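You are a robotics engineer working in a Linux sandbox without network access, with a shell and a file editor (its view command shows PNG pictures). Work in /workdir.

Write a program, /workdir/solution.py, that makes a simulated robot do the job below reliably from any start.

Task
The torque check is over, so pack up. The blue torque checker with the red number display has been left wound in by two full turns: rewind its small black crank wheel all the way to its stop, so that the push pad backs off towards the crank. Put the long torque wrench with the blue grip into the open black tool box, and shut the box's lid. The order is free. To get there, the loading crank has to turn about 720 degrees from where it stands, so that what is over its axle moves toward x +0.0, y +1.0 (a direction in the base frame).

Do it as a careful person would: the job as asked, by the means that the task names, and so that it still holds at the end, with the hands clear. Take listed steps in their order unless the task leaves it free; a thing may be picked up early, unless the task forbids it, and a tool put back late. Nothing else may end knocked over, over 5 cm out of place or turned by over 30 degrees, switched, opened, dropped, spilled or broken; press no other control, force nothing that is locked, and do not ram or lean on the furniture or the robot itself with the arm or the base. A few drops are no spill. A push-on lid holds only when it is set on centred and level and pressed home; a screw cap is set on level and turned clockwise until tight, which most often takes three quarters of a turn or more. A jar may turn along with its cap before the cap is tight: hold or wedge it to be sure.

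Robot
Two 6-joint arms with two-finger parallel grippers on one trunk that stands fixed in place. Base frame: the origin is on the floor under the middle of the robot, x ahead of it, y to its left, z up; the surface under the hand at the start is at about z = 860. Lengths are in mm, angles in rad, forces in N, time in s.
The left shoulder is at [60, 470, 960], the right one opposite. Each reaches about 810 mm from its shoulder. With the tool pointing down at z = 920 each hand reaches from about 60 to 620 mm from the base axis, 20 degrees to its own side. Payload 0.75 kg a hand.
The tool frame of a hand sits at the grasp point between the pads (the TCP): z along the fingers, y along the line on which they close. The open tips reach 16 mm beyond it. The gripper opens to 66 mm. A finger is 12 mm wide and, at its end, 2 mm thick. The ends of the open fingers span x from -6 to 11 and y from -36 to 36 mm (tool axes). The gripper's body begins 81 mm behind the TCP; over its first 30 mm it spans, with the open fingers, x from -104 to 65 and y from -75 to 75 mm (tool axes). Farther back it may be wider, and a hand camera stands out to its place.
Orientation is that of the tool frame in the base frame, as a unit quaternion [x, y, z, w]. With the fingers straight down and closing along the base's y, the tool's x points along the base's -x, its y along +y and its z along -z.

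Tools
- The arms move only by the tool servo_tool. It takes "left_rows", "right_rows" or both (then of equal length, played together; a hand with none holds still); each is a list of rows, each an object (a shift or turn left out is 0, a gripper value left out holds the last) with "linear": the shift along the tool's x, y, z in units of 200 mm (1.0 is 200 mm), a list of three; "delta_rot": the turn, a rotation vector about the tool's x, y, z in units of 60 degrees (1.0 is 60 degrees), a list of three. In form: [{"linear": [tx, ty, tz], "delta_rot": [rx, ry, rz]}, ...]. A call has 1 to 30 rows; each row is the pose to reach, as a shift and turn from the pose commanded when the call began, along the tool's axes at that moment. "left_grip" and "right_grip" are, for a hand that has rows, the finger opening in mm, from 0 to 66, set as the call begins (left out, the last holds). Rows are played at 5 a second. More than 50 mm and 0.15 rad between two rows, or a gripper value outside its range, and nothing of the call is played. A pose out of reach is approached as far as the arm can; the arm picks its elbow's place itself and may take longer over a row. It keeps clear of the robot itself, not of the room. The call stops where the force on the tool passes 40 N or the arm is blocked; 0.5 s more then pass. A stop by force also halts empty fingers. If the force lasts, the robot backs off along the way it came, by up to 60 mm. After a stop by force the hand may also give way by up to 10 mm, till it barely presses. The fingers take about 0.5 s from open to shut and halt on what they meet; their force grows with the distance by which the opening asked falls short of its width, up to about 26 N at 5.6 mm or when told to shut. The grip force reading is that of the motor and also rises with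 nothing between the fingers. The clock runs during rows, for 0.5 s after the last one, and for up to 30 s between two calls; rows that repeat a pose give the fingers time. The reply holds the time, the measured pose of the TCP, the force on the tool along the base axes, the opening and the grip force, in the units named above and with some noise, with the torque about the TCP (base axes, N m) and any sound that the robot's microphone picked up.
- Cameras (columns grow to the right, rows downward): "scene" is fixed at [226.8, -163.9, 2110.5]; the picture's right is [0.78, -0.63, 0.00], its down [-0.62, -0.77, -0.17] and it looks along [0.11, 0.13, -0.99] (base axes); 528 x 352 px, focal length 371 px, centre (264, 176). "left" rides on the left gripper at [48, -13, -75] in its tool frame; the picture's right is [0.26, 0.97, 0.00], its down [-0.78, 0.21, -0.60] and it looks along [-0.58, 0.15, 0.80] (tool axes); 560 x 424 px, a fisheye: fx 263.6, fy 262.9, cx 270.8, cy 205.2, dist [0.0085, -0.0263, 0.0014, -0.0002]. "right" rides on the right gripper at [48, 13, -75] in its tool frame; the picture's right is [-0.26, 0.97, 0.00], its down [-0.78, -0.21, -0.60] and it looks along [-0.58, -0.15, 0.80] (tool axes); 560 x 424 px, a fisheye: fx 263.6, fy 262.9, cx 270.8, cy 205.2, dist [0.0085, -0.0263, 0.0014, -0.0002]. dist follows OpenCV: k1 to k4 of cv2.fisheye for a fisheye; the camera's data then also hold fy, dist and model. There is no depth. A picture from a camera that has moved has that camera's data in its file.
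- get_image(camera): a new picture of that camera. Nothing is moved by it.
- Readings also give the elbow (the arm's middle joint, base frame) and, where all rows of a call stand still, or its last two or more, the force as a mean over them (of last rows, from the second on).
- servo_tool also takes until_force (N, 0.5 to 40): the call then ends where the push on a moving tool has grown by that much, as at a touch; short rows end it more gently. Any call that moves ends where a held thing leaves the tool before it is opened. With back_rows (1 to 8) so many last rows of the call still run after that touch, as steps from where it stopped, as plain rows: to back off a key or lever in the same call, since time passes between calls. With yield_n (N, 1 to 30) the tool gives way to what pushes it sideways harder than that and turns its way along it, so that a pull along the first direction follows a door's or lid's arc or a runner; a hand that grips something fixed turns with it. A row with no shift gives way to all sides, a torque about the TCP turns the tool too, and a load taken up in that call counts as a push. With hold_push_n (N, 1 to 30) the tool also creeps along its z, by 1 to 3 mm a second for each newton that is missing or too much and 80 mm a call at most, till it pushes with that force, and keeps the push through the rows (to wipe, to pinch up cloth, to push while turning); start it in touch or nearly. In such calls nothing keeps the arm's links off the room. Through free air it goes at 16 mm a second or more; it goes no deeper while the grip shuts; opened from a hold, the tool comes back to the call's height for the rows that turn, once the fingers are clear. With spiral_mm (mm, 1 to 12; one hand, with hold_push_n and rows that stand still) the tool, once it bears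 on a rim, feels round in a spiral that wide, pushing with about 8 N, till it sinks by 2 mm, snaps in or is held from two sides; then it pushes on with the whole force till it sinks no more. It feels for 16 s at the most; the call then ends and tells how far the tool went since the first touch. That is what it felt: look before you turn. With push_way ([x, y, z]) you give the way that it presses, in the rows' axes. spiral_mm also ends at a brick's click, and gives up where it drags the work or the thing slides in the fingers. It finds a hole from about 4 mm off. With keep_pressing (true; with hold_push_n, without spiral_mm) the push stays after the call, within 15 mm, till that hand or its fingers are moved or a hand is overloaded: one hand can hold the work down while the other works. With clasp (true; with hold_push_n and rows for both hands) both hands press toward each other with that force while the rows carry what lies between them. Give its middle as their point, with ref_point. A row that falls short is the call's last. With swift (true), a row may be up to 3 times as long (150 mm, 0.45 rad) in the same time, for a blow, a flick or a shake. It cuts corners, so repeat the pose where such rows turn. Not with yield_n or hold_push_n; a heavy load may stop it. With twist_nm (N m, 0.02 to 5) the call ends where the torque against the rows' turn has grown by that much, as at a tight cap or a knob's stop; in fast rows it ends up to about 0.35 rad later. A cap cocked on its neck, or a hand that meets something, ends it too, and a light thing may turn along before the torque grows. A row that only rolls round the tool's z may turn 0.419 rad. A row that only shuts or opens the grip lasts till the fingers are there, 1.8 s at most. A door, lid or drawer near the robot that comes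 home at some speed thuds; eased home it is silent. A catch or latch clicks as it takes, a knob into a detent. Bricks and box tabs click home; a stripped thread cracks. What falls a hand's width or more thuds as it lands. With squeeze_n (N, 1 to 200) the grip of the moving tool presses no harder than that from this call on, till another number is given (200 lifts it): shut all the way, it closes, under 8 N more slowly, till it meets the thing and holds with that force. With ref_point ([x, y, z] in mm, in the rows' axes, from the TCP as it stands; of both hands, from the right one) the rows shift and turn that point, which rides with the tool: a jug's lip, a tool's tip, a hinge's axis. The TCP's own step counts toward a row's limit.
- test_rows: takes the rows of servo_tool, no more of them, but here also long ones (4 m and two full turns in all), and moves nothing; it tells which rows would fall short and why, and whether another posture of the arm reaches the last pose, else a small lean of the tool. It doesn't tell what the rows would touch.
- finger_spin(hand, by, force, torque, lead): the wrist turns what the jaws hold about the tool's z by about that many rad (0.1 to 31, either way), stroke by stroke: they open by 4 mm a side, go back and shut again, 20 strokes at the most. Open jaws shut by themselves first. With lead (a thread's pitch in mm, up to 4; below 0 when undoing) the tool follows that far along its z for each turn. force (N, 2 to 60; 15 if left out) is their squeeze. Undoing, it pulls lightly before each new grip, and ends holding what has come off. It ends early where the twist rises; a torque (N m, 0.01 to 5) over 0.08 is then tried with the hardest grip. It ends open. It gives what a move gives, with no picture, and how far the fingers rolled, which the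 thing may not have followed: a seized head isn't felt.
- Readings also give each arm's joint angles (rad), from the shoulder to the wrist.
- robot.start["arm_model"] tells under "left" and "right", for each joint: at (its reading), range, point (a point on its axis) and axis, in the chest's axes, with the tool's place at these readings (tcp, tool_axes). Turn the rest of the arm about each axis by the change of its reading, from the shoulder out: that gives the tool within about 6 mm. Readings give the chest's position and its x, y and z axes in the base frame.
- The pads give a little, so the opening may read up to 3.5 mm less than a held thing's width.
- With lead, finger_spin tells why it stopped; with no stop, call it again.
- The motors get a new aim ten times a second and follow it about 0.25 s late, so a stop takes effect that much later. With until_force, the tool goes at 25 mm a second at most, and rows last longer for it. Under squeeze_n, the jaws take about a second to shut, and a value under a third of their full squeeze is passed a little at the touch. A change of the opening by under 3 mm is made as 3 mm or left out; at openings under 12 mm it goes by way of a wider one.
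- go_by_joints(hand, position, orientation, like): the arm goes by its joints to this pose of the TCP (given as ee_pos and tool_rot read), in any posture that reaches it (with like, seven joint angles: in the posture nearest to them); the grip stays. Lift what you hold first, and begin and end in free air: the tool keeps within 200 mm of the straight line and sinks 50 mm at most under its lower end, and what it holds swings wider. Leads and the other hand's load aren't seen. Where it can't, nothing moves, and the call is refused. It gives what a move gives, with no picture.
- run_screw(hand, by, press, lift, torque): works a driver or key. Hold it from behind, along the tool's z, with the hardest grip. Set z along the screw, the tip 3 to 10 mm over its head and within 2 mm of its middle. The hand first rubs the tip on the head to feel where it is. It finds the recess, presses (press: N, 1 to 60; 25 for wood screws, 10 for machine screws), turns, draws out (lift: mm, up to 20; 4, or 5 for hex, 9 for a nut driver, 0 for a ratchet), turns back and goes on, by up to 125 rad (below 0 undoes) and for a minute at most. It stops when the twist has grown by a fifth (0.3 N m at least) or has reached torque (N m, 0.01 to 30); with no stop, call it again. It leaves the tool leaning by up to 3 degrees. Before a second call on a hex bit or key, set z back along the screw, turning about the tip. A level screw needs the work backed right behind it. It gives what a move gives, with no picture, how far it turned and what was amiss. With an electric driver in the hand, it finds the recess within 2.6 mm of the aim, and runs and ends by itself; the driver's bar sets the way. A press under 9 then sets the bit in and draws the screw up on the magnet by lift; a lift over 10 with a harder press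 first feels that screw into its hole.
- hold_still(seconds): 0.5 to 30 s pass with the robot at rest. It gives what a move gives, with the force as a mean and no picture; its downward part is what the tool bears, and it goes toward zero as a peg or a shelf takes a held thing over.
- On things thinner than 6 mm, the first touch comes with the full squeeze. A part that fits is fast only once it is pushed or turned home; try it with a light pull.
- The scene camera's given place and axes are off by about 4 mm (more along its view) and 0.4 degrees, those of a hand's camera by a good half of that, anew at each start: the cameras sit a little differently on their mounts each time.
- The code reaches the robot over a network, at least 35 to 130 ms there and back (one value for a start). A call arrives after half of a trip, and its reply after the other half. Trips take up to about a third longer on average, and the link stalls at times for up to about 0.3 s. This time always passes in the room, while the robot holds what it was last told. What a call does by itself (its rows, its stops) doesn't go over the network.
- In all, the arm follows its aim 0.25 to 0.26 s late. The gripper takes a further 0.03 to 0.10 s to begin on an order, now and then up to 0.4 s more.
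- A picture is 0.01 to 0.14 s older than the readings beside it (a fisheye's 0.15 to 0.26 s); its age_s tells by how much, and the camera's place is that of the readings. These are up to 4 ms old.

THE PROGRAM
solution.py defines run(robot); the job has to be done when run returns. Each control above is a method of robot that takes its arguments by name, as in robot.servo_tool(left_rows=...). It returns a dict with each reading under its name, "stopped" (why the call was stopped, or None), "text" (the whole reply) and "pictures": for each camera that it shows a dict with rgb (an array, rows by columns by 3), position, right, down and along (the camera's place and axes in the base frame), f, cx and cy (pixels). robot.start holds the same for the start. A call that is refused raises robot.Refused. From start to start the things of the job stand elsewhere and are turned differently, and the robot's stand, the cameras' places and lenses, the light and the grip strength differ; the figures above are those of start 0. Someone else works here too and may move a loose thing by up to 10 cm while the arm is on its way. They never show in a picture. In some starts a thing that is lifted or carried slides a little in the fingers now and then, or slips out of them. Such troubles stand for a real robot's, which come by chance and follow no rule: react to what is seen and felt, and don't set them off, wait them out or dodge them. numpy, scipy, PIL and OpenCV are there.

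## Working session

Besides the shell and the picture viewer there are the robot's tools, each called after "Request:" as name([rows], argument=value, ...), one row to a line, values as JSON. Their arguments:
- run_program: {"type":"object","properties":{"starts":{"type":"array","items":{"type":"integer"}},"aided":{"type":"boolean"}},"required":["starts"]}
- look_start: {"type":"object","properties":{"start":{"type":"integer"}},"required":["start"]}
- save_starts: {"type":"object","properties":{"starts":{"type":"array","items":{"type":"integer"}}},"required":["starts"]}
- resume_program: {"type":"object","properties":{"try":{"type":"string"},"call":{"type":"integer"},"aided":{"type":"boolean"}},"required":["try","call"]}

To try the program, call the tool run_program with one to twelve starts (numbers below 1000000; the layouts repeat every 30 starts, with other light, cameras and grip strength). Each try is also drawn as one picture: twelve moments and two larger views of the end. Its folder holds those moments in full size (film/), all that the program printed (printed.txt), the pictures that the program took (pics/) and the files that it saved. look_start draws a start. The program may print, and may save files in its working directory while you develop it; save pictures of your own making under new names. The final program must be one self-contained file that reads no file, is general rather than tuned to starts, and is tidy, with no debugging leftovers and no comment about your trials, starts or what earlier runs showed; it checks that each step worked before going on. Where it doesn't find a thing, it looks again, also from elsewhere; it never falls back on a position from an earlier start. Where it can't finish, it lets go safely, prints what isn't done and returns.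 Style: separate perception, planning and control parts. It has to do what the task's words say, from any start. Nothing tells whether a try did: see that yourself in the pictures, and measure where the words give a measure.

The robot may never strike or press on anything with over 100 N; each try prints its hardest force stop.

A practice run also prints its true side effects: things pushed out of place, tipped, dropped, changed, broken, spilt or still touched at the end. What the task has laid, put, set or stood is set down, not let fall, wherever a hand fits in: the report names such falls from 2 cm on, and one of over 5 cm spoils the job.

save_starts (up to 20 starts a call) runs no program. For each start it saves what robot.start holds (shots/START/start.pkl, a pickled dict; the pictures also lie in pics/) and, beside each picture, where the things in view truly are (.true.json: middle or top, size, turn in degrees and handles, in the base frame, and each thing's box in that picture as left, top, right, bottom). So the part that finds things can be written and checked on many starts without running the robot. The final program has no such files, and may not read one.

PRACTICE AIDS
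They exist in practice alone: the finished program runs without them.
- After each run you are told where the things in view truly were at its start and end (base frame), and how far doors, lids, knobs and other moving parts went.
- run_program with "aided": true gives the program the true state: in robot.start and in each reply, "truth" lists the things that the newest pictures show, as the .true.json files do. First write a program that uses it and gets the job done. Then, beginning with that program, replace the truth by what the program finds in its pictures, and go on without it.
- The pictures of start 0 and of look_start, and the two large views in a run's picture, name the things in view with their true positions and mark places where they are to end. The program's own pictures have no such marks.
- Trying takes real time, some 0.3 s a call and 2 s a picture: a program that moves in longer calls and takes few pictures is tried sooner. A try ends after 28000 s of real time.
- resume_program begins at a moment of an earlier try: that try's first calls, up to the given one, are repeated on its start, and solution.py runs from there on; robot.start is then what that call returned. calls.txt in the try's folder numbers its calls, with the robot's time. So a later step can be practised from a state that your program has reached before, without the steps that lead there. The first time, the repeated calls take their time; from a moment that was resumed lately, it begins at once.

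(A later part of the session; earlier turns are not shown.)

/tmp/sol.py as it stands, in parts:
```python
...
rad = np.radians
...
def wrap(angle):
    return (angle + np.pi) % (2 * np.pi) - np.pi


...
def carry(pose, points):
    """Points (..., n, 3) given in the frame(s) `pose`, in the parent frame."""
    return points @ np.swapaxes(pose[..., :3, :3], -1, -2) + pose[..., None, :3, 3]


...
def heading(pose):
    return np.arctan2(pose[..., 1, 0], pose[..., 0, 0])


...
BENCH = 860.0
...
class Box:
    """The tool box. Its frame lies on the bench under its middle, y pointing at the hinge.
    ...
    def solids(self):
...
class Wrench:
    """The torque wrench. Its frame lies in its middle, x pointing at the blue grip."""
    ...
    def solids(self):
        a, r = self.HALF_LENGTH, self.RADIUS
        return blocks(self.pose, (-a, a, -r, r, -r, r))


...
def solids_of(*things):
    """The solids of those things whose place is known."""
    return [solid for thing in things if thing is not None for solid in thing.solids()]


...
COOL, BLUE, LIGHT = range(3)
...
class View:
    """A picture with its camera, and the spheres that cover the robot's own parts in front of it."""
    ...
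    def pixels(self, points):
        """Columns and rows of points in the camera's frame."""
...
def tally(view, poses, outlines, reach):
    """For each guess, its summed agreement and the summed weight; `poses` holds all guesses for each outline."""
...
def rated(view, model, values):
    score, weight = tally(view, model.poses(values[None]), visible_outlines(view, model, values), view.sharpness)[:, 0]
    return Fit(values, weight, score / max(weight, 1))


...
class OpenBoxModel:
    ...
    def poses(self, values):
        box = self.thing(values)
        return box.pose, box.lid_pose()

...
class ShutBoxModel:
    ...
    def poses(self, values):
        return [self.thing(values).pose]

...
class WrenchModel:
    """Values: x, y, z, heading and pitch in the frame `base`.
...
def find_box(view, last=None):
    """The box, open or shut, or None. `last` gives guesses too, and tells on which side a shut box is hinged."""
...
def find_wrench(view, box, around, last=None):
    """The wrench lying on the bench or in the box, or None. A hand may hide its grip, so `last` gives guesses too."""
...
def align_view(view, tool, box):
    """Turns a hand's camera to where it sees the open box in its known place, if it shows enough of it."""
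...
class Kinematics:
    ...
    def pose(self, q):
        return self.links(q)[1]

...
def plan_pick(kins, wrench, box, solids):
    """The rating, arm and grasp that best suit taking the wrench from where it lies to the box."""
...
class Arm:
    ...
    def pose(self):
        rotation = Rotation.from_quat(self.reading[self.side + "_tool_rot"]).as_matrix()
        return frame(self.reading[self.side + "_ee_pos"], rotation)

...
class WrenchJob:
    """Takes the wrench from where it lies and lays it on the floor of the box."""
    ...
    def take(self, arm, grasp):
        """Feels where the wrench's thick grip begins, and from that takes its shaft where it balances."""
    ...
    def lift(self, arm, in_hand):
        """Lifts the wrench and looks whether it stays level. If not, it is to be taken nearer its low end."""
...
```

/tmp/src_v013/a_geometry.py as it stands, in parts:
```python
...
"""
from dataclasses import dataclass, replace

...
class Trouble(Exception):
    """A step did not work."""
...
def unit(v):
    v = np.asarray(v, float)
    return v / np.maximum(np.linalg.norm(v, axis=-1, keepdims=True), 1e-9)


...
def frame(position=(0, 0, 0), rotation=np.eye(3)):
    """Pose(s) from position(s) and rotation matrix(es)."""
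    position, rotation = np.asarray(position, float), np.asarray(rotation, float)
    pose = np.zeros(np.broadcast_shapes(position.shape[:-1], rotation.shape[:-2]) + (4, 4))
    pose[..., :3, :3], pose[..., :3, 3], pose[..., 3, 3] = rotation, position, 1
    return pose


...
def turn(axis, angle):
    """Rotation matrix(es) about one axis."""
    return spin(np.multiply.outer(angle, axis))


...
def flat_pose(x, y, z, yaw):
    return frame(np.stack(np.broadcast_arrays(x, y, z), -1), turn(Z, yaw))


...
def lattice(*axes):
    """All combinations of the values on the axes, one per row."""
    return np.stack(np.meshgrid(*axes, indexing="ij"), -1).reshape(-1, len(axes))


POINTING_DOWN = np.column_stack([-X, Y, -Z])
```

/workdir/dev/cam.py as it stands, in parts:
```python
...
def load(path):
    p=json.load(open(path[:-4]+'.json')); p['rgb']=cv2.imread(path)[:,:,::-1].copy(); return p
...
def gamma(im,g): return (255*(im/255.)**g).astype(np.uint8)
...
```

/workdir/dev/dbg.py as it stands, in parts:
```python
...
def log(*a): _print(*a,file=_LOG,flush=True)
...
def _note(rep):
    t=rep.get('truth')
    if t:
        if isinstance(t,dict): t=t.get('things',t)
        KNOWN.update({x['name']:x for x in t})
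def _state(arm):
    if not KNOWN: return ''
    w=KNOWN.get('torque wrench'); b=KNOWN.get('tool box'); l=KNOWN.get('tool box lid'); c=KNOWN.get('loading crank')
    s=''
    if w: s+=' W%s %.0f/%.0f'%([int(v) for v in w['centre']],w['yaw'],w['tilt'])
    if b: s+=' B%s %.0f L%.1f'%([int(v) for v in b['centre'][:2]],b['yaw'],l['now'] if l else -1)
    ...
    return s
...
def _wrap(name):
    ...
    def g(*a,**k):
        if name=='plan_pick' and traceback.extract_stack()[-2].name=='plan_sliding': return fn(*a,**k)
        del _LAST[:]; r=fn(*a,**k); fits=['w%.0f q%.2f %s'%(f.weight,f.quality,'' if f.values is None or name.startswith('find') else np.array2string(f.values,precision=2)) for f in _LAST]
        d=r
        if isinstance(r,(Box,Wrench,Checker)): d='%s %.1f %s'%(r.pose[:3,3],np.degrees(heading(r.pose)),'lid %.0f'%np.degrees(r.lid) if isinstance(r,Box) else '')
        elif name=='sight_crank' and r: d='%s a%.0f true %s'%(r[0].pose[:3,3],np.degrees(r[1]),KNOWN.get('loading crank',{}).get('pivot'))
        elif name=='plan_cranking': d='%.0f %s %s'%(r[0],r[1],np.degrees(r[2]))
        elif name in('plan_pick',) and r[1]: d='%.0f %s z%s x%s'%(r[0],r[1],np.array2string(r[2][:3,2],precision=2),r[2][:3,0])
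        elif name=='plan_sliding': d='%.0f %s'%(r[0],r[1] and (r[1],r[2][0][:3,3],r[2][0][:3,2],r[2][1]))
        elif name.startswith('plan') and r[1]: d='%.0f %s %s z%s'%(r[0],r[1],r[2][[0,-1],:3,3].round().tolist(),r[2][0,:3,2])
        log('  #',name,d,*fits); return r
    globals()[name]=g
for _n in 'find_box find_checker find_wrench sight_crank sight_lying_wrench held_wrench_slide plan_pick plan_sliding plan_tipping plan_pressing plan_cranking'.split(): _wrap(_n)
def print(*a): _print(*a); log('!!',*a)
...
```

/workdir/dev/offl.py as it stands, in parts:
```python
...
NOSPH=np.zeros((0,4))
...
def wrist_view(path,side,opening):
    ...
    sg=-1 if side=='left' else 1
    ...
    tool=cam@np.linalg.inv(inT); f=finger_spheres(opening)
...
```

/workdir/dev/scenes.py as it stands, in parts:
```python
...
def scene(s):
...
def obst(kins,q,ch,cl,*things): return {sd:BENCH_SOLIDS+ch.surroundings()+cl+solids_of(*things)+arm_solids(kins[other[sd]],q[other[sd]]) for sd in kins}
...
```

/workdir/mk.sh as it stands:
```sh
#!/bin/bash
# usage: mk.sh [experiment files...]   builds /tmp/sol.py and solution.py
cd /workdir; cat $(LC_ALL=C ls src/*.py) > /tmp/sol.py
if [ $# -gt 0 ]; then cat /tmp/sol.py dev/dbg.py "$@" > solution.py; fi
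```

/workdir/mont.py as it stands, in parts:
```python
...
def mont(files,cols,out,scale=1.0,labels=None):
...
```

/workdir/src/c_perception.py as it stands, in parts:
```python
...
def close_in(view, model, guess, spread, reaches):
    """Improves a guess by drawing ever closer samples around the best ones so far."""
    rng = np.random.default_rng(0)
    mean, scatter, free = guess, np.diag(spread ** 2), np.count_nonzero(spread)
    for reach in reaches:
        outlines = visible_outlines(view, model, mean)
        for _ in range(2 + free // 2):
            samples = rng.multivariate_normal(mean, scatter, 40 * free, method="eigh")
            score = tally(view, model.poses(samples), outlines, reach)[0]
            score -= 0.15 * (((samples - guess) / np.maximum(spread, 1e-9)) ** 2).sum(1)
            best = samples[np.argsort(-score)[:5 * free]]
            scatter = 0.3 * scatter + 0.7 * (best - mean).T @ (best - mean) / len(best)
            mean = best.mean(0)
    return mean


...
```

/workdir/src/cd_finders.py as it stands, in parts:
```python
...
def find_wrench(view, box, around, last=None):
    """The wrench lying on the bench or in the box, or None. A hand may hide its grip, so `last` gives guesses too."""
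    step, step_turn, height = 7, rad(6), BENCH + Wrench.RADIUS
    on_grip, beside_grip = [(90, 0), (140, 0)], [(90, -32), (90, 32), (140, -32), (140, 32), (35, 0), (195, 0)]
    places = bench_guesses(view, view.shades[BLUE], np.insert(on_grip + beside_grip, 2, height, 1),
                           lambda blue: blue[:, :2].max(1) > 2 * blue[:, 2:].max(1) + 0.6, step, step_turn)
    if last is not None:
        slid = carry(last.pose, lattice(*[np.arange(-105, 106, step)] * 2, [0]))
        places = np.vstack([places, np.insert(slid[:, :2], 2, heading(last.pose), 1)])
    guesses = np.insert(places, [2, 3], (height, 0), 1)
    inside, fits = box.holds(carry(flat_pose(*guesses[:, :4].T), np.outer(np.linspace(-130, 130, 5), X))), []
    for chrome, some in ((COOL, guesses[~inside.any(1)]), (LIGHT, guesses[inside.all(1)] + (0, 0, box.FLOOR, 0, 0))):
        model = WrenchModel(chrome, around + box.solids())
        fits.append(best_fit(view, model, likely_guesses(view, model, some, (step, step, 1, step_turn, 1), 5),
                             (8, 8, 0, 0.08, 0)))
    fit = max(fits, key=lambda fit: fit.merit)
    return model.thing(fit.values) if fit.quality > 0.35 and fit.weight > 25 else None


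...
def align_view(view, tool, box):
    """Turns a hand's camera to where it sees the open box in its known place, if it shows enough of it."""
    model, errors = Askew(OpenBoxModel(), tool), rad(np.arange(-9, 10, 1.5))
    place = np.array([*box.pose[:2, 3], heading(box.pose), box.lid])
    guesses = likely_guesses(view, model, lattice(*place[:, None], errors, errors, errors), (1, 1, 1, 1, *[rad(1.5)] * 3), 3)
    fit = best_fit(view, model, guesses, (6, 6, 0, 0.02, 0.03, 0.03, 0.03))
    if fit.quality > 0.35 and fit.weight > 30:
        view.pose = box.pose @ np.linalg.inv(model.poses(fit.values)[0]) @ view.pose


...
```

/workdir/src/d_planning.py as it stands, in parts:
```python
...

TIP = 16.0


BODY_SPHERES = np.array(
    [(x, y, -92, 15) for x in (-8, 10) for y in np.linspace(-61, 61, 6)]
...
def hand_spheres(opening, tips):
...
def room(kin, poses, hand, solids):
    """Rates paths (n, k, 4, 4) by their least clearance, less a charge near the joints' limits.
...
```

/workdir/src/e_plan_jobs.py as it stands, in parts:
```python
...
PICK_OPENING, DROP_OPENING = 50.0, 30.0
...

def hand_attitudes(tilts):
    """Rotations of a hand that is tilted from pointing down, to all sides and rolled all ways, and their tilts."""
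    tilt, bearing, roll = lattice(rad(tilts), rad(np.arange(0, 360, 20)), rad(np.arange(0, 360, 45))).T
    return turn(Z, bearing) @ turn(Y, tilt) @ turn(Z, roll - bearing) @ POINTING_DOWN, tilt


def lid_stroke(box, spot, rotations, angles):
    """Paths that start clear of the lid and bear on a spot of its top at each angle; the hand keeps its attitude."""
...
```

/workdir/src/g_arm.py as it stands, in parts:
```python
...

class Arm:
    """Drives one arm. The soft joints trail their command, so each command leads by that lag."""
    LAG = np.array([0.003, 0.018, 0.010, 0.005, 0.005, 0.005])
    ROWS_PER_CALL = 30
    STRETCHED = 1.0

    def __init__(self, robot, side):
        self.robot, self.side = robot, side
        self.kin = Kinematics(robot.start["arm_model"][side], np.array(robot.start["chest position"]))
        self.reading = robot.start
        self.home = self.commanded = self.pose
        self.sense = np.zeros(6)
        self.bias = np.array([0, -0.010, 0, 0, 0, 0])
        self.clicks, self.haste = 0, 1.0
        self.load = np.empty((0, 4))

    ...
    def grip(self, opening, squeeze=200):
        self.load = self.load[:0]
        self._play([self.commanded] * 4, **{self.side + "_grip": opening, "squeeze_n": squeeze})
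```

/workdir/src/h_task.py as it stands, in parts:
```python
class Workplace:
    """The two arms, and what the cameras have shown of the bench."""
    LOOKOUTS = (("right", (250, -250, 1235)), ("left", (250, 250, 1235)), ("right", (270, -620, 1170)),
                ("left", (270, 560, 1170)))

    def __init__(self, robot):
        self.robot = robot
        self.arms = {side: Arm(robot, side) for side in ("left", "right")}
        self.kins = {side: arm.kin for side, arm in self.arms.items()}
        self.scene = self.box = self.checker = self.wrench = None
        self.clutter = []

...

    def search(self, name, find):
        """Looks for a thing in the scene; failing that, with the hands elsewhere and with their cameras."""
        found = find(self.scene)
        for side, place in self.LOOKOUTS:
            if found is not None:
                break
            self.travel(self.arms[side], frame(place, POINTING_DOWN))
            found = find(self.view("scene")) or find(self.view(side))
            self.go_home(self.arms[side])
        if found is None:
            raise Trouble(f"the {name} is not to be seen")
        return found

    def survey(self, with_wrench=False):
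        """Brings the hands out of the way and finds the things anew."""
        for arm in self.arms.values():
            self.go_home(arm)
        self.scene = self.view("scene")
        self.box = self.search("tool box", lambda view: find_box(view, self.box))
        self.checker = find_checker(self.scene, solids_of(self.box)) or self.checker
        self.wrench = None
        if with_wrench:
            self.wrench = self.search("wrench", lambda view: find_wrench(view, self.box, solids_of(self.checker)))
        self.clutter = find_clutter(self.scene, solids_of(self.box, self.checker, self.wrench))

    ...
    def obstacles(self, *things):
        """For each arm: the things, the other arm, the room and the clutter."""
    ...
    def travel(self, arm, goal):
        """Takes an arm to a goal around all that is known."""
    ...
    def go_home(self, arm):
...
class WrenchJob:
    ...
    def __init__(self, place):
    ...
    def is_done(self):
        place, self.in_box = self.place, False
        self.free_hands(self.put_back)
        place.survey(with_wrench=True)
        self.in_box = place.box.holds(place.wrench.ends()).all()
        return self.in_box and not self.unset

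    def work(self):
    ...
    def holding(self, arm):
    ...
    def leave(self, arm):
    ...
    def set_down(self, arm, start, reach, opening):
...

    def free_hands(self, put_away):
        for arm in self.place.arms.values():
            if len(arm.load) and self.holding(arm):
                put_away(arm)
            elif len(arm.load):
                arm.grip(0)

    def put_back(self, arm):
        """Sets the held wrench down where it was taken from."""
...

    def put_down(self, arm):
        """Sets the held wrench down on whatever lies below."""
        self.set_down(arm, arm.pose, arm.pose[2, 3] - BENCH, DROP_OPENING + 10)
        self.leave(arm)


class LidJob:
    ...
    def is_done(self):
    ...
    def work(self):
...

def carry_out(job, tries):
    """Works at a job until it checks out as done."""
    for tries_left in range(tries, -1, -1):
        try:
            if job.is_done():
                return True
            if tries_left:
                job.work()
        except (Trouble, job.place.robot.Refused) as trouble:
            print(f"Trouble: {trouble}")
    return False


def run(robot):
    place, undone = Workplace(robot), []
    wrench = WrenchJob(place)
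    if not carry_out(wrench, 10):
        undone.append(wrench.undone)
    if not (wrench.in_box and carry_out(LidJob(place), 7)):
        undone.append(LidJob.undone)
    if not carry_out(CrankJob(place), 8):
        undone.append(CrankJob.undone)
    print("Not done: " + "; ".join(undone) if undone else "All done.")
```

```bash
cd /workdir/dev; cat > t_reg.py <<'E'
# regression of find_wrench on scene pictures taken in runs with the wrench at rest
from scenes import *
import glob,re,importlib
def cases(pat):
    for d in sorted(glob.glob('/workdir/runs/'+pat)):
        if not os.path.exists(d+'/log.txt'): continue
        times=[float(l.split()[1]) for l in open(d+'/calls.txt') if 'get_image' in l]
        pics=[f for f in sorted(glob.glob(d+'/pics/*.png')) if not os.path.basename(f).startswith('000')]
        if len(pics)!=len(times): print('skip',d,len(pics),len(times)); continue
        L=[]
        for l in open(d+'/log.txt'):
            m=re.match(r'(\d+) (\w) (\S+).* W\[(-?\d+), (-?\d+), (\d+)\] (-?\d+)/(\d+) .*L(\S+)',l)
            if m: L.append((float(m[1]),m[3],np.array(m.groups()[3:],float)))
        last=None
        for f,t in zip(pics,times):
            b=[x for x in L if x[0]<=t+0.6]
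            if f.endswith('scene.png') and b and 'go_home' in b[-1][1] and b[-1][2][5]>60:
                w=b[-1][2]
                if last is None or np.abs(w-last).max()>3: last=w; yield f,w
if __name__=='__main__':
    mods=[importlib.import_module(m) for m in sys.argv[2:]]
    for f,w in cases(sys.argv[1]):
        out=[]
        for M in mods:
            v=M.View(load(f),NOSPH); t=time.time(); box=M.find_box(v); t1=time.time()
            fits=[]; bf=M.best_fit
            M.best_fit=lambda *a:(fits.append(bf(*a)),fits[-1])[1]
            r=M.find_wrench(v,box,[]); M.best_fit=bf
            out.append('%s q%s %.1f %.1fs'%('None' if r is None else '%s %.0f'%((r.pose[:2,3]-w[:2]).round(),np.degrees(wrap(heading(r.pose)-rad(w[3])))),np.round([x.quality for x in fits],2),t1-t,time.time()-t1))
        print(f[14:-10],w[2],*out,sep=' | ',flush=True)
E
timeout 570 python t_reg.py '01[0-3]*' sol_old sol
```

```text
011_start0/pics/046 | 877.0 | [6. 3.] -0 q[0.28 0.77] 1.5 0.9s | [6. 3.] -0 q[0.28 0.77] 1.7 1.2s
012_start3/pics/057 | 877.0 | [201. 470.] -177 q[0.39 0.26] 1.4 0.8s | [201. 470.] -177 q[0.39 0.25] 1.7 1.1s
012_start4/pics/023 | 873.0 | [-7.  1.] 1 q[0.61 0.  ] 1.7 0.7s | [-7.  1.] 1 q[0.61 0.  ] 2.1 0.9s
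012_start4/pics/067 | 877.0 | [-3. -2.] -0 q[0.27 0.76] 1.7 0.9s | [-3. -2.] -0 q[0.27 0.76] 2.1 1.2s
012_start5/pics/065 | 877.0 | [148. 339.] 17 q[0.39 0.25] 1.9 0.8s | [3. 4.] -1 q[0.39 0.73] 2.3 1.1s
012_start9/pics/089 | 873.0 | [-8.  7.] -1 q[0.6 0. ] 1.3 0.7s | [-8.  7.] -1 q[0.6 0. ] 1.6 0.8s
013_start5/pics/010 | 873.0 | [-2.  2.] 1 q[0.54 0.  ] 1.9 0.7s | [-2.  2.] 1 q[0.54 0.  ] 2.3 0.8s
013_start5/pics/044 | 873.0 | [-0.  2.] 1 q[0.53 0.  ] 1.9 0.7s | [-0.  2.] 1 q[0.53 0.  ] 2.3 0.8s
013_start5/pics/080 | 873.0 | [-0.  1.] 1 q[0.51 0.  ] 1.9 0.7s | [-0.  1.] 1 q[0.51 0.  ] 2.2 0.8s
013_start5/pics/111 | 873.0 | [-2.  1.] 1 q[0.51 0.  ] 1.9 0.7s | [-2.  2.] 1 q[0.52 0.  ] 2.2 0.8s
013_start5/pics/141 | 873.0 | [1. 2.] 1 q[0.54 0.  ] 1.9 0.7s | [-1.  3.] 0 q[0.57 0.  ] 2.2 0.8s
013_start5/pics/173 | 873.0 | [-0.  0.] 1 q[0.52 0.  ] 1.9 0.6s | [-0.  0.] 1 q[0.52 0.  ] 2.2 0.8s
013_start5/pics/201 | 873.0 | [-1.  2.] 1 q[0.53 0.  ] 1.9 0.7s | [-1.  2.] 1 q[0.53 0.  ] 2.2 0.8s
013_start5/pics/229 | 873.0 | [0. 2.] 1 q[0.54 0.  ] 1.9 0.7s | [0. 2.] 1 q[0.54 0.  ] 2.2 0.8s
013_start5/pics/257 | 873.0 | [1. 1.] 1 q[0.53 0.  ] 1.9 0.7s | [1. 1.] 1 q[0.53 0.  ] 2.2 0.8s
013_start5/pics/305 | 877.0 | [3. 3.] -1 q[0.39 0.73] 1.9 0.8s | [3. 4.] -1 q[0.39 0.73] 2.2 1.1s
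013_start6/pics/008 | 873.0 | [-4.  1.] 1 q[0.52 0.  ] 1.6 0.6s | [-4.  1.] 1 q[0.52 0.  ] 1.8 0.9s
013_start6/pics/089 | 873.0 | [-2.  1.] 1 q[0.52 0.  ] 1.6 0.6s | [-4.  1.] 1 q[0.52 0.  ] 1.9 0.9s
013_start6/pics/186 | 1132.0 | None q[0.29 0.  ] 1.2 0.7s | None q[0.28 0.  ] 1.5 0.7s
013_start6/pics/250 | 1128.0 | None q[0.28 0.  ] 1.2 0.7s | None q[0.28 0.  ] 1.5 0.9s
013_start7/pics/046 | 873.0 | [-16.   8.] 1 q[0.59 0.  ] 1.5 0.6s | [-17.   8.] 1 q[0.58 0.  ] 1.8 0.7s
013_start9/pics/034 | 873.0 | [-9.  7.] -1 q[0.59 0.  ] 1.2 0.7s | [-9.  7.] -1 q[0.59 0.  ] 1.5 0.8s
013_start9/pics/094 | 877.0 | None q[0.25 0.31] 1.2 0.9s | [-5.  5.] -0 q[0.29 0.76] 1.5 1.2s
```

```bash
cd /workdir/dev; cat > t_in.py <<'E'
from t_reg import *
ims=[]
for f,w in list(cases('012_start[345]'))+list(cases('011_start0')):
    if w[2]!=877: continue
    p=load(f); v=View(p,NOSPH); box=find_box(v)
    m=WrenchModel(LIGHT,box.solids())
    g=np.array([[w[0]+x,w[1]+y,877,rad(w[3]),0] for x in range(-10,11,2) for y in range(-10,11,2)])
    fit=max([rated(v,m,x) for x in g],key=lambda f:f.quality); print(f,fit)
    for lat in range(-15,16,3): 
        val=fit.values+lat*np.array([-np.sin(fit.values[3]),np.cos(fit.values[3]),0,0,0]); print(lat,[round(float(tally(v,m.poses(val[None]),m.outlines,r)[0,0])) for r in (4,3,2,1.5)],end=';')
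    print()
    c=np.array(v.pixels(carry(np.linalg.inv(v.pose),box.pose[None,:3,3])))[:,0]
    M=np.array([[3,0,200-c[0]*3],[0,3,200-c[1]*3]]); ims.append(gamma(cv2.warpAffine(np.ascontiguousarray(p['rgb'][:,:,::-1]),M,(400,400),flags=cv2.INTER_CUBIC),0.7))
mont(ims,4,'/workdir/v/a.png',0.8)
E
python t_in.py
```

```text
/workdir/runs/012_start3/pics/057_scene.png Fit(values=array([330.  ,  77.  , 877.  ,   1.55,   0.  ]), weight=np.float64(82.0), quality=np.float64(0.7508100183998666))
-15 [0, -5, 4, 11];-12 [9, 1, -6, 3];-9 [14, 12, 0, -6];-6 [20, 19, 15, 7];-3 [25, 30, 44, 50];0 [30, 43, 58, 61];3 [31, 40, 42, 38];6 [28, 29, 15, -4];9 [23, 16, -6, -9];12 [9, -5, -9, 4];15 [0, -9, 2, 7];
/workdir/runs/012_start4/pics/067_scene.png Fit(values=array([419.  ,  10.  , 877.  ,  -1.57,   0.  ]), weight=np.float64(80.0), quality=np.float64(0.7668559074401855))
-15 [-2, -10, -8, 0];-12 [16, 6, -3, -3];-9 [38, 26, 11, 1];-6 [51, 50, 41, 27];-3 [57, 59, 61, 60];0 [56, 59, 62, 63];3 [52, 53, 50, 41];6 [38, 28, 13, 4];9 [20, 10, -3, -6];12 [1, -8, -11, -2];15 [-11, -15, -3, 5];
/workdir/runs/012_start5/pics/065_scene.png Fit(values=array([486.  , 131.  , 877.  ,  -1.83,   0.  ]), weight=np.float64(82.0), quality=np.float64(0.7120659060594512))
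-15 [3, -1, 3, 8];-12 [11, 3, -1, 7];-9 [18, 12, -2, -5];-6 [25, 24, 17, 6];-3 [30, 35, 46, 48];0 [33, 41, 56, 59];3 [33, 38, 37, 30];6 [31, 29, 11, 0];9 [25, 17, 0, -2];12 [8, -1, 1, 11];15 [0, -3, 3, 5];
/workdir/runs/011_start0/pics/046_scene.png Fit(values=array([ 457.  , -211.  ,  877.  ,   -0.31,    0.  ]), weight=np.float64(82.0), quality=np.float64(0.7643109298333889))
-15 [-8, -14, -5, 4];-12 [9, -3, -9, -4];-9 [26, 13, -2, -6];-6 [43, 39, 16, 3];-3 [51, 55, 56, 53];0 [53, 58, 62, 63];3 [48, 53, 57, 58];6 [34, 30, 19, 11];9 [20, 13, 2, -5];12 [9, 0, -7, -3];15 [-9, -15, -4, 8];
```

View /workdir/v/a.png

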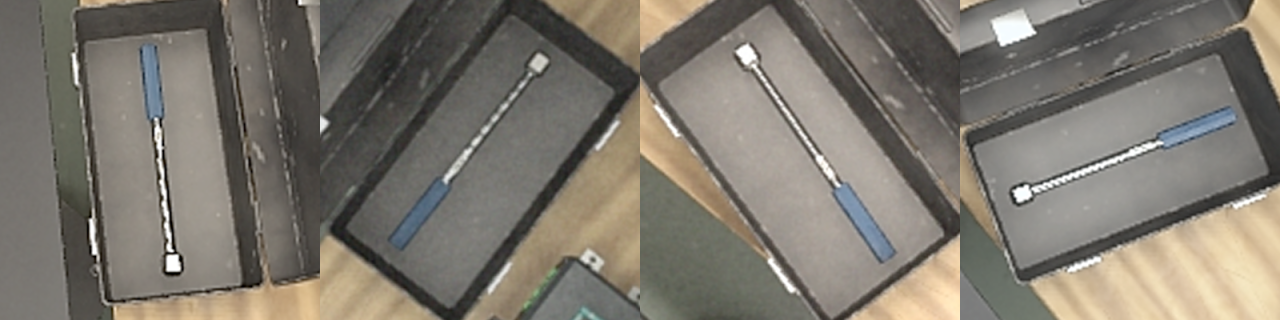

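```bash
cd /workdir; python - <<'E'
def sub(path, old, new, count=1):
    s=open(path).read()
    assert s.count(old)>=1, (path, old)
    open(path,'w').write(s.replace(old,new,count))
p='src/c_perception.py'
sub(p,'''    mean, scatter, free = guess, np.diag(spread ** 2), np.count_nonzero(spread)
''','''    mean, scatter, free = guess, np.diag(spread ** 2), np.count_nonzero(spread)
    count = 250 * free
''')
sub(p,'''scatter, 40 * free, method="eigh")''','''scatter, count, method="eigh")''')
sub(p,'''            mean = best.mean(0)
''','''            mean, count = best.mean(0), 40 * free
''')
sub('src/cd_finders.py','step, step_turn, height = 7, rad(6), BENCH + Wrench.RADIUS','step, step_turn, height = 7, rad(4), BENCH + Wrench.RADIUS')
E
./mk.sh; cd dev; timeout 570 python t_reg.py '01[0-3]*' sol | grep -v 013_start5.*873
```

```text
011_start0/pics/046 | 877.0 | [6. 3.] -0 q[0.28 0.77] 2.3 1.6s
012_start3/pics/057 | 877.0 | [3. 5.] -0 q[0.39 0.76] 2.2 1.7s
012_start4/pics/023 | 873.0 | [-7.  1.] 1 q[0.61 0.  ] 2.6 1.2s
012_start4/pics/067 | 877.0 | [-3. -2.] -0 q[0.22 0.76] 2.6 1.6s
012_start5/pics/065 | 877.0 | [3. 4.] -1 q[0.39 0.73] 2.7 1.5s
012_start9/pics/089 | 873.0 | [-8.  7.] -1 q[0.6 0. ] 2.0 1.2s
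013_start5/pics/305 | 877.0 | [3. 4.] -1 q[0.39 0.73] 2.7 1.5s
013_start6/pics/008 | 873.0 | [-4.  1.] 1 q[0.53 0.  ] 2.4 1.4s
013_start6/pics/089 | 873.0 | [-4.  1.] 1 q[0.52 0.  ] 2.4 1.2s
013_start6/pics/186 | 1132.0 | None q[0.29 0.  ] 2.0 1.4s
013_start6/pics/250 | 1128.0 | None q[0.28 0.  ] 1.9 1.2s
013_start7/pics/046 | 873.0 | [-15.   8.] 0 q[0.61 0.  ] 2.3 1.4s
013_start9/pics/034 | 873.0 | [-8.  8.] -1 q[0.59 0.  ] 2.0 1.2s
013_start9/pics/094 | 877.0 | [-5.  6.] -0 q[0.29 0.76] 2.1 1.6s
```

```bash
cd /workdir/dev; cat t_find.py
```

```text
from offl import *
ims=[]
for s in map(int,sys.argv[1:]):
    st=start(s); th=truth_of(s); box,wr,ch=things(th); v=View(st['pictures']['scene'],robot_spheres(st)); t=time.time()
    b=find_box(v); t1=time.time(); c=find_checker(v,b.solids()); t2=time.time(); w=find_wrench(v,b,c.solids() if c else []); t3=time.time()
    E=lambda a,b: None if a is None else np.r_[a.pose[:2,3]-b.pose[:2,3],np.degrees(wrap(heading(a.pose)-heading(b.pose)))].round(1)
    qb=rated(v,OpenBoxModel(),np.r_[b.pose[:2,3],heading(b.pose),b.lid]); qc=rated(v,CheckerModel(b.solids()),np.r_[c.pose[:3,3],heading(c.pose)]) if c else Fit(0,0,0)
    cl=find_clutter(v,b.solids()+(c.solids() if c else [])+blocks(w.pose,(-166,166,-13,13,-13,13)))
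    bat=np.array(th['tool battery']['centre']) if 'tool battery' in th else np.zeros(3)
    print(s,'box',E(b,box),'%.0f q%.2f'%(np.degrees(b.lid),qb.quality),'chk',E(c,ch),'w%.0f q%.2f'%(qc.weight,qc.quality),'wr',E(w,wr),'t %.1f %.1f %.1f'%(t1-t,t2-t1,t3-t2),[((p[:2,3]-bat[:2]).round().tolist(),(2*h[:2]).round().tolist()) for p,h in cl])
```

```bash
cd /workdir; python - <<'E'
def sub(path, old, new, count=1):
    s=open(path).read()
    assert s.count(old)>=1, (path, old)
    open(path,'w').write(s.replace(old,new,count))
att='''def hand_attitudes(tilts):
    """Rotations of a hand that is tilted from pointing down, to all sides and rolled all ways, and their tilts."""
    tilt, bearing, roll = lattice(rad(tilts), rad(np.arange(0, 360, 20)), rad(np.arange(0, 360, 45))).T
    return turn(Z, bearing) @ turn(Y, tilt) @ turn(Z, roll - bearing) @ POINTING_DOWN, tilt


'''
sub('src/e_plan_jobs.py',att,'')
s=open('src/d_planning.py').read().rstrip('\n')+'\n\n\n'+att+'''def plan_lookout(kins, spot, solids):
    """The rating, arm and tool pose from which a hand's camera looks down at a spot most steeply."""
    rotations, tilt = hand_attitudes(np.arange(0, 76, 15))
    gazes = rotations @ CAMERA_GAZE
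    poses, plans = frame(spot - 370 * gazes - rotations @ CAMERA_PLACE, rotations), []
    for side, kin in kins.items():
        rating = room(kin, poses[:, None], hand_spheres(66, tips=True), [solids[side]]) - 60 * (1 + gazes[:, 2]) - 3 * tilt
        plans.append((rating.max(), side, poses[np.argmax(rating)]))
    return max(plans, key=lambda plan: plan[0])
'''
s=s.replace('''TIP = 16.0


BODY''','''TIP = 16.0
CAMERA_PLACE, CAMERA_GAZE = np.array([48.0, 0, -75]), unit([-0.58, 0, 0.8])
BODY''')
open('src/d_planning.py','w').write(s)
s=open('src/h_task.py').read()
a=s.index('    LOOKOUTS = '); b=s.index('    def __init__(self, robot):')
s=s[:a]+'    SPOTS = [(430, y, BENCH) for y in (-350, 350, 0)]\n\n'+s[b:]
a=s.index('    def search('); b=s.index('    def survey(')
s=s[:a]+'''    def search(self, name, find, open_box=None):
        """Looks for a thing in the scene; failing that, with the hands elsewhere and with their cameras."""
        found = find(self.scene)
        for spot in ([open_box.pose[:3, 3]] if open_box else []) + self.SPOTS:
            if found is not None:
                break
            rating, side, pose = plan_lookout(self.kins, spot, self.obstacles(self.box, self.checker))
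            if rating > 0:
                self.travel(self.arms[side], pose)
                view = self.view(side)
                if open_box:
                    align_view(view, self.arms[side].pose, open_box)
                found = find(view) or find(self.view("scene"))
                self.go_home(self.arms[side])
        if found is None:
            raise Trouble(f"the {name} is not to be seen")
        return found

'''+s[b:]
s=s.replace('''            self.wrench = self.search("wrench", lambda view: find_wrench(view, self.box, solids_of(self.checker)))
''','''            self.wrench = self.search("wrench", lambda view: find_wrench(view, self.box, solids_of(self.checker)),
                                      self.box if self.box.is_open else None)
''')
s=s.replace('''    if not carry_out(wrench, 10):
        undone.append(wrench.undone)
''','''    if not carry_out(wrench, 12):
        wrench.give_up()
        undone.append(wrench.undone)
''')
s=s.replace('''    def put_down(self, arm):
        """Sets the held wrench down on whatever lies below."""
        self.set_down(arm, arm.pose, arm.pose[2, 3] - BENCH, DROP_OPENING + 10)
        self.leave(arm)
''','''    def give_up(self):
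        """Sets a wrench that is still held down on whatever lies below."""
        for arm in self.carriers():
            with reporting(self.place.robot):
                self.set_down(arm, arm.pose, arm.pose[2, 3] - BENCH, DROP_OPENING + 10)
                self.leave(arm)
''')
s=s.replace('''    def free_hands(self, put_away):
        for arm in self.place.arms.values():
            if len(arm.load) and self.holding(arm):
                put_away(arm)
            elif len(arm.load):
                arm.grip(0)
''','''    def carriers(self):
        """The arms that hold the wrench; one that it has slipped from is marked as empty."""
        for arm in self.place.arms.values():
            if not self.holding(arm):
                arm.load = NO_LOAD
        return [arm for arm in self.place.arms.values() if len(arm.load)]
''')
s=s.replace('''        self.free_hands(self.put_back)
''','''        for arm in self.carriers():
            self.put_back(arm)
''')
s=s.replace('''def carry_out(job, tries):
    """Works at a job until it checks out as done."""
    for tries_left in range(tries, -1, -1):
        try:
            if job.is_done():
                return True
            if tries_left:
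                job.work()
        except (Trouble, job.place.robot.Refused) as trouble:
            print(f"Trouble: {trouble}")
    return False
''','''@contextmanager
def reporting(robot):
    """Prints what goes wrong, and lets the program go on."""
    try:
        yield
    except (Trouble, robot.Refused) as trouble:
        print(f"Trouble: {trouble}")


def carry_out(job, tries):
    """Works at a job until it checks out as done."""
    for tries_left in range(tries, -1, -1):
        with reporting(job.place.robot):
            if job.is_done():
                return True
            if tries_left:
                job.work()
    return False
''')
open('src/h_task.py','w').write(s)
sub('src/a_geometry.py','from dataclasses','from contextlib import contextmanager\nfrom dataclasses')
sub('src/g_arm.py','self.load = np.empty((0, 4))','self.load = NO_LOAD')
sub('src/g_arm.py','self.load = self.load[:0]','self.load = NO_LOAD')
sub('src/g_arm.py','class Arm:','NO_LOAD = np.empty((0, 4))\n\n\nclass Arm:')
sub('dev/dbg.py','held_wrench_slide plan_pick','held_wrench_slide held_wrench_droop plan_pick')
sub('dev/dbg.py',"        elif name=='plan_cranking'","        elif name=='held_wrench_droop': d='%.0f'%np.degrees(r)\n        elif name=='plan_cranking'")
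E
./mk.sh; cd dev; cat > t_look2.py <<'E'
from scenes import *
import glob,sol
for s in range(0,20,2):
    kins,q,box,ch,w,cl=scene(s); so=obst(kins,q,ch,cl,box,ch); out=[]
    for spot in [box.pose[:3,3]]+Workplace.SPOTS:
        r,sd,p=plan_lookout(kins,spot,so); out.append('%.0f %s %.0f'%(r,sd,np.degrees(np.arccos(-(p[:3,:3]@CAMERA_GAZE)[2]))))
    print(s,out)
fs=sorted(glob.glob('/workdir/runs/013_start9/pics/*_right.png'))[3:6]
box=Box(flat_pose(378.3,166.5,860,rad(82.4)),rad(105))
for f in fs:
    v,tool=wrist_view(f,'right',30); a=find_wrench(v,box,[]); t=time.time()
    bf=sol.best_fit; sol.best_fit=lambda *x:(lambda r:(print(r),r)[1])(bf(*x)); align_view(v,tool,box); sol.best_fit=bf; t=time.time()-t
    b=find_wrench(v,box,[]); print(f[-13:],a and a.pose[:2,3],b and (b.pose[:2,3],np.degrees(heading(b.pose))),t)
E
python t_look2.py
```

```text
0 ['26 right 6', '26 right 6', '26 left 6', '20 right 24']
2 ['26 left 8', '26 right 6', '26 left 6', '25 left 11']
4 ['25 left 11', '26 right 6', '26 left 6', '22 left 11']
6 ['26 left 6', '26 right 6', '26 left 6', '25 right 10']
8 ['25 left 12', '26 right 6', '26 left 6', '25 left 10']
10 ['25 right 11', '26 right 6', '26 left 6', '19 right 25']
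12 ['25 left 10', '26 right 6', '26 left 6', '25 left 10']
14 ['26 right 8', '26 right 6', '26 left 6', '25 left 10']
16 ['25 right 9', '26 right 6', '26 left 6', '25 right 10']
18 ['25 right 11', '26 right 6', '26 left 6', '25 right 11']
Fit(values=array([377.01, 157.45,   1.44,   1.83,   0.06,   0.08,  -0.02]), weight=np.float64(36.0), quality=np.float64(0.33418665991889107))
092_right.png [347.58 203.87] (array([347.58, 203.87]), np.float64(-95.35946411968315)) 1.5080935955047607
Fit(values=array([378.26, 156.53,   1.44,   1.83,   0.07,   0.09,  -0.03]), weight=np.float64(35.0), quality=np.float64(0.33019183022635323))
098_right.png [347.93 204.18] (array([347.93, 204.18]), np.float64(-95.5539535252308)) 1.4998478889465332
Fit(values=array([374.2 , 159.23,   1.44,   1.83,   0.06,   0.06,  -0.01]), weight=np.float64(36.0), quality=np.float64(0.36032591925727))
104_right.png [347.75 203.57] (array([362.44, 177.93]), np.float64(-93.80319048328485)) 1.5118029117584229
```

```bash
cd /workdir; sed -i 's/if fit.quality > 0.35 and fit.weight > 30:/if fit.quality > 0.28 and fit.weight > 25:/' src/cd_finders.py; cat > dev/x_bal.py <<'E'
def run(robot):
    _note(robot.start)
    place=Workplace(robot); job=WrenchJob(place)
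    job.check_still=lambda: None; job.DROOPS=9
    for off in (0,9,-9,16,-16):
        with reporting(robot):
            job.is_done()
            _,side,grasp=plan_pick(place.kins,place.wrench,place.box,place.obstacles(place.box,place.checker))
            arm=place.arms[side]; job.trims=[off]; job.take(arm,grasp); job.lift(arm,np.linalg.inv(grasp))
            _note(robot.get_image(camera='scene')); log('RESULT off',off,'lean %.0f'%np.degrees(-np.arcsin(grasp[0,2])),_state(arm))
    job.is_done()
E
./mk.sh dev/x_bal.py
```

```text
(no output)
```

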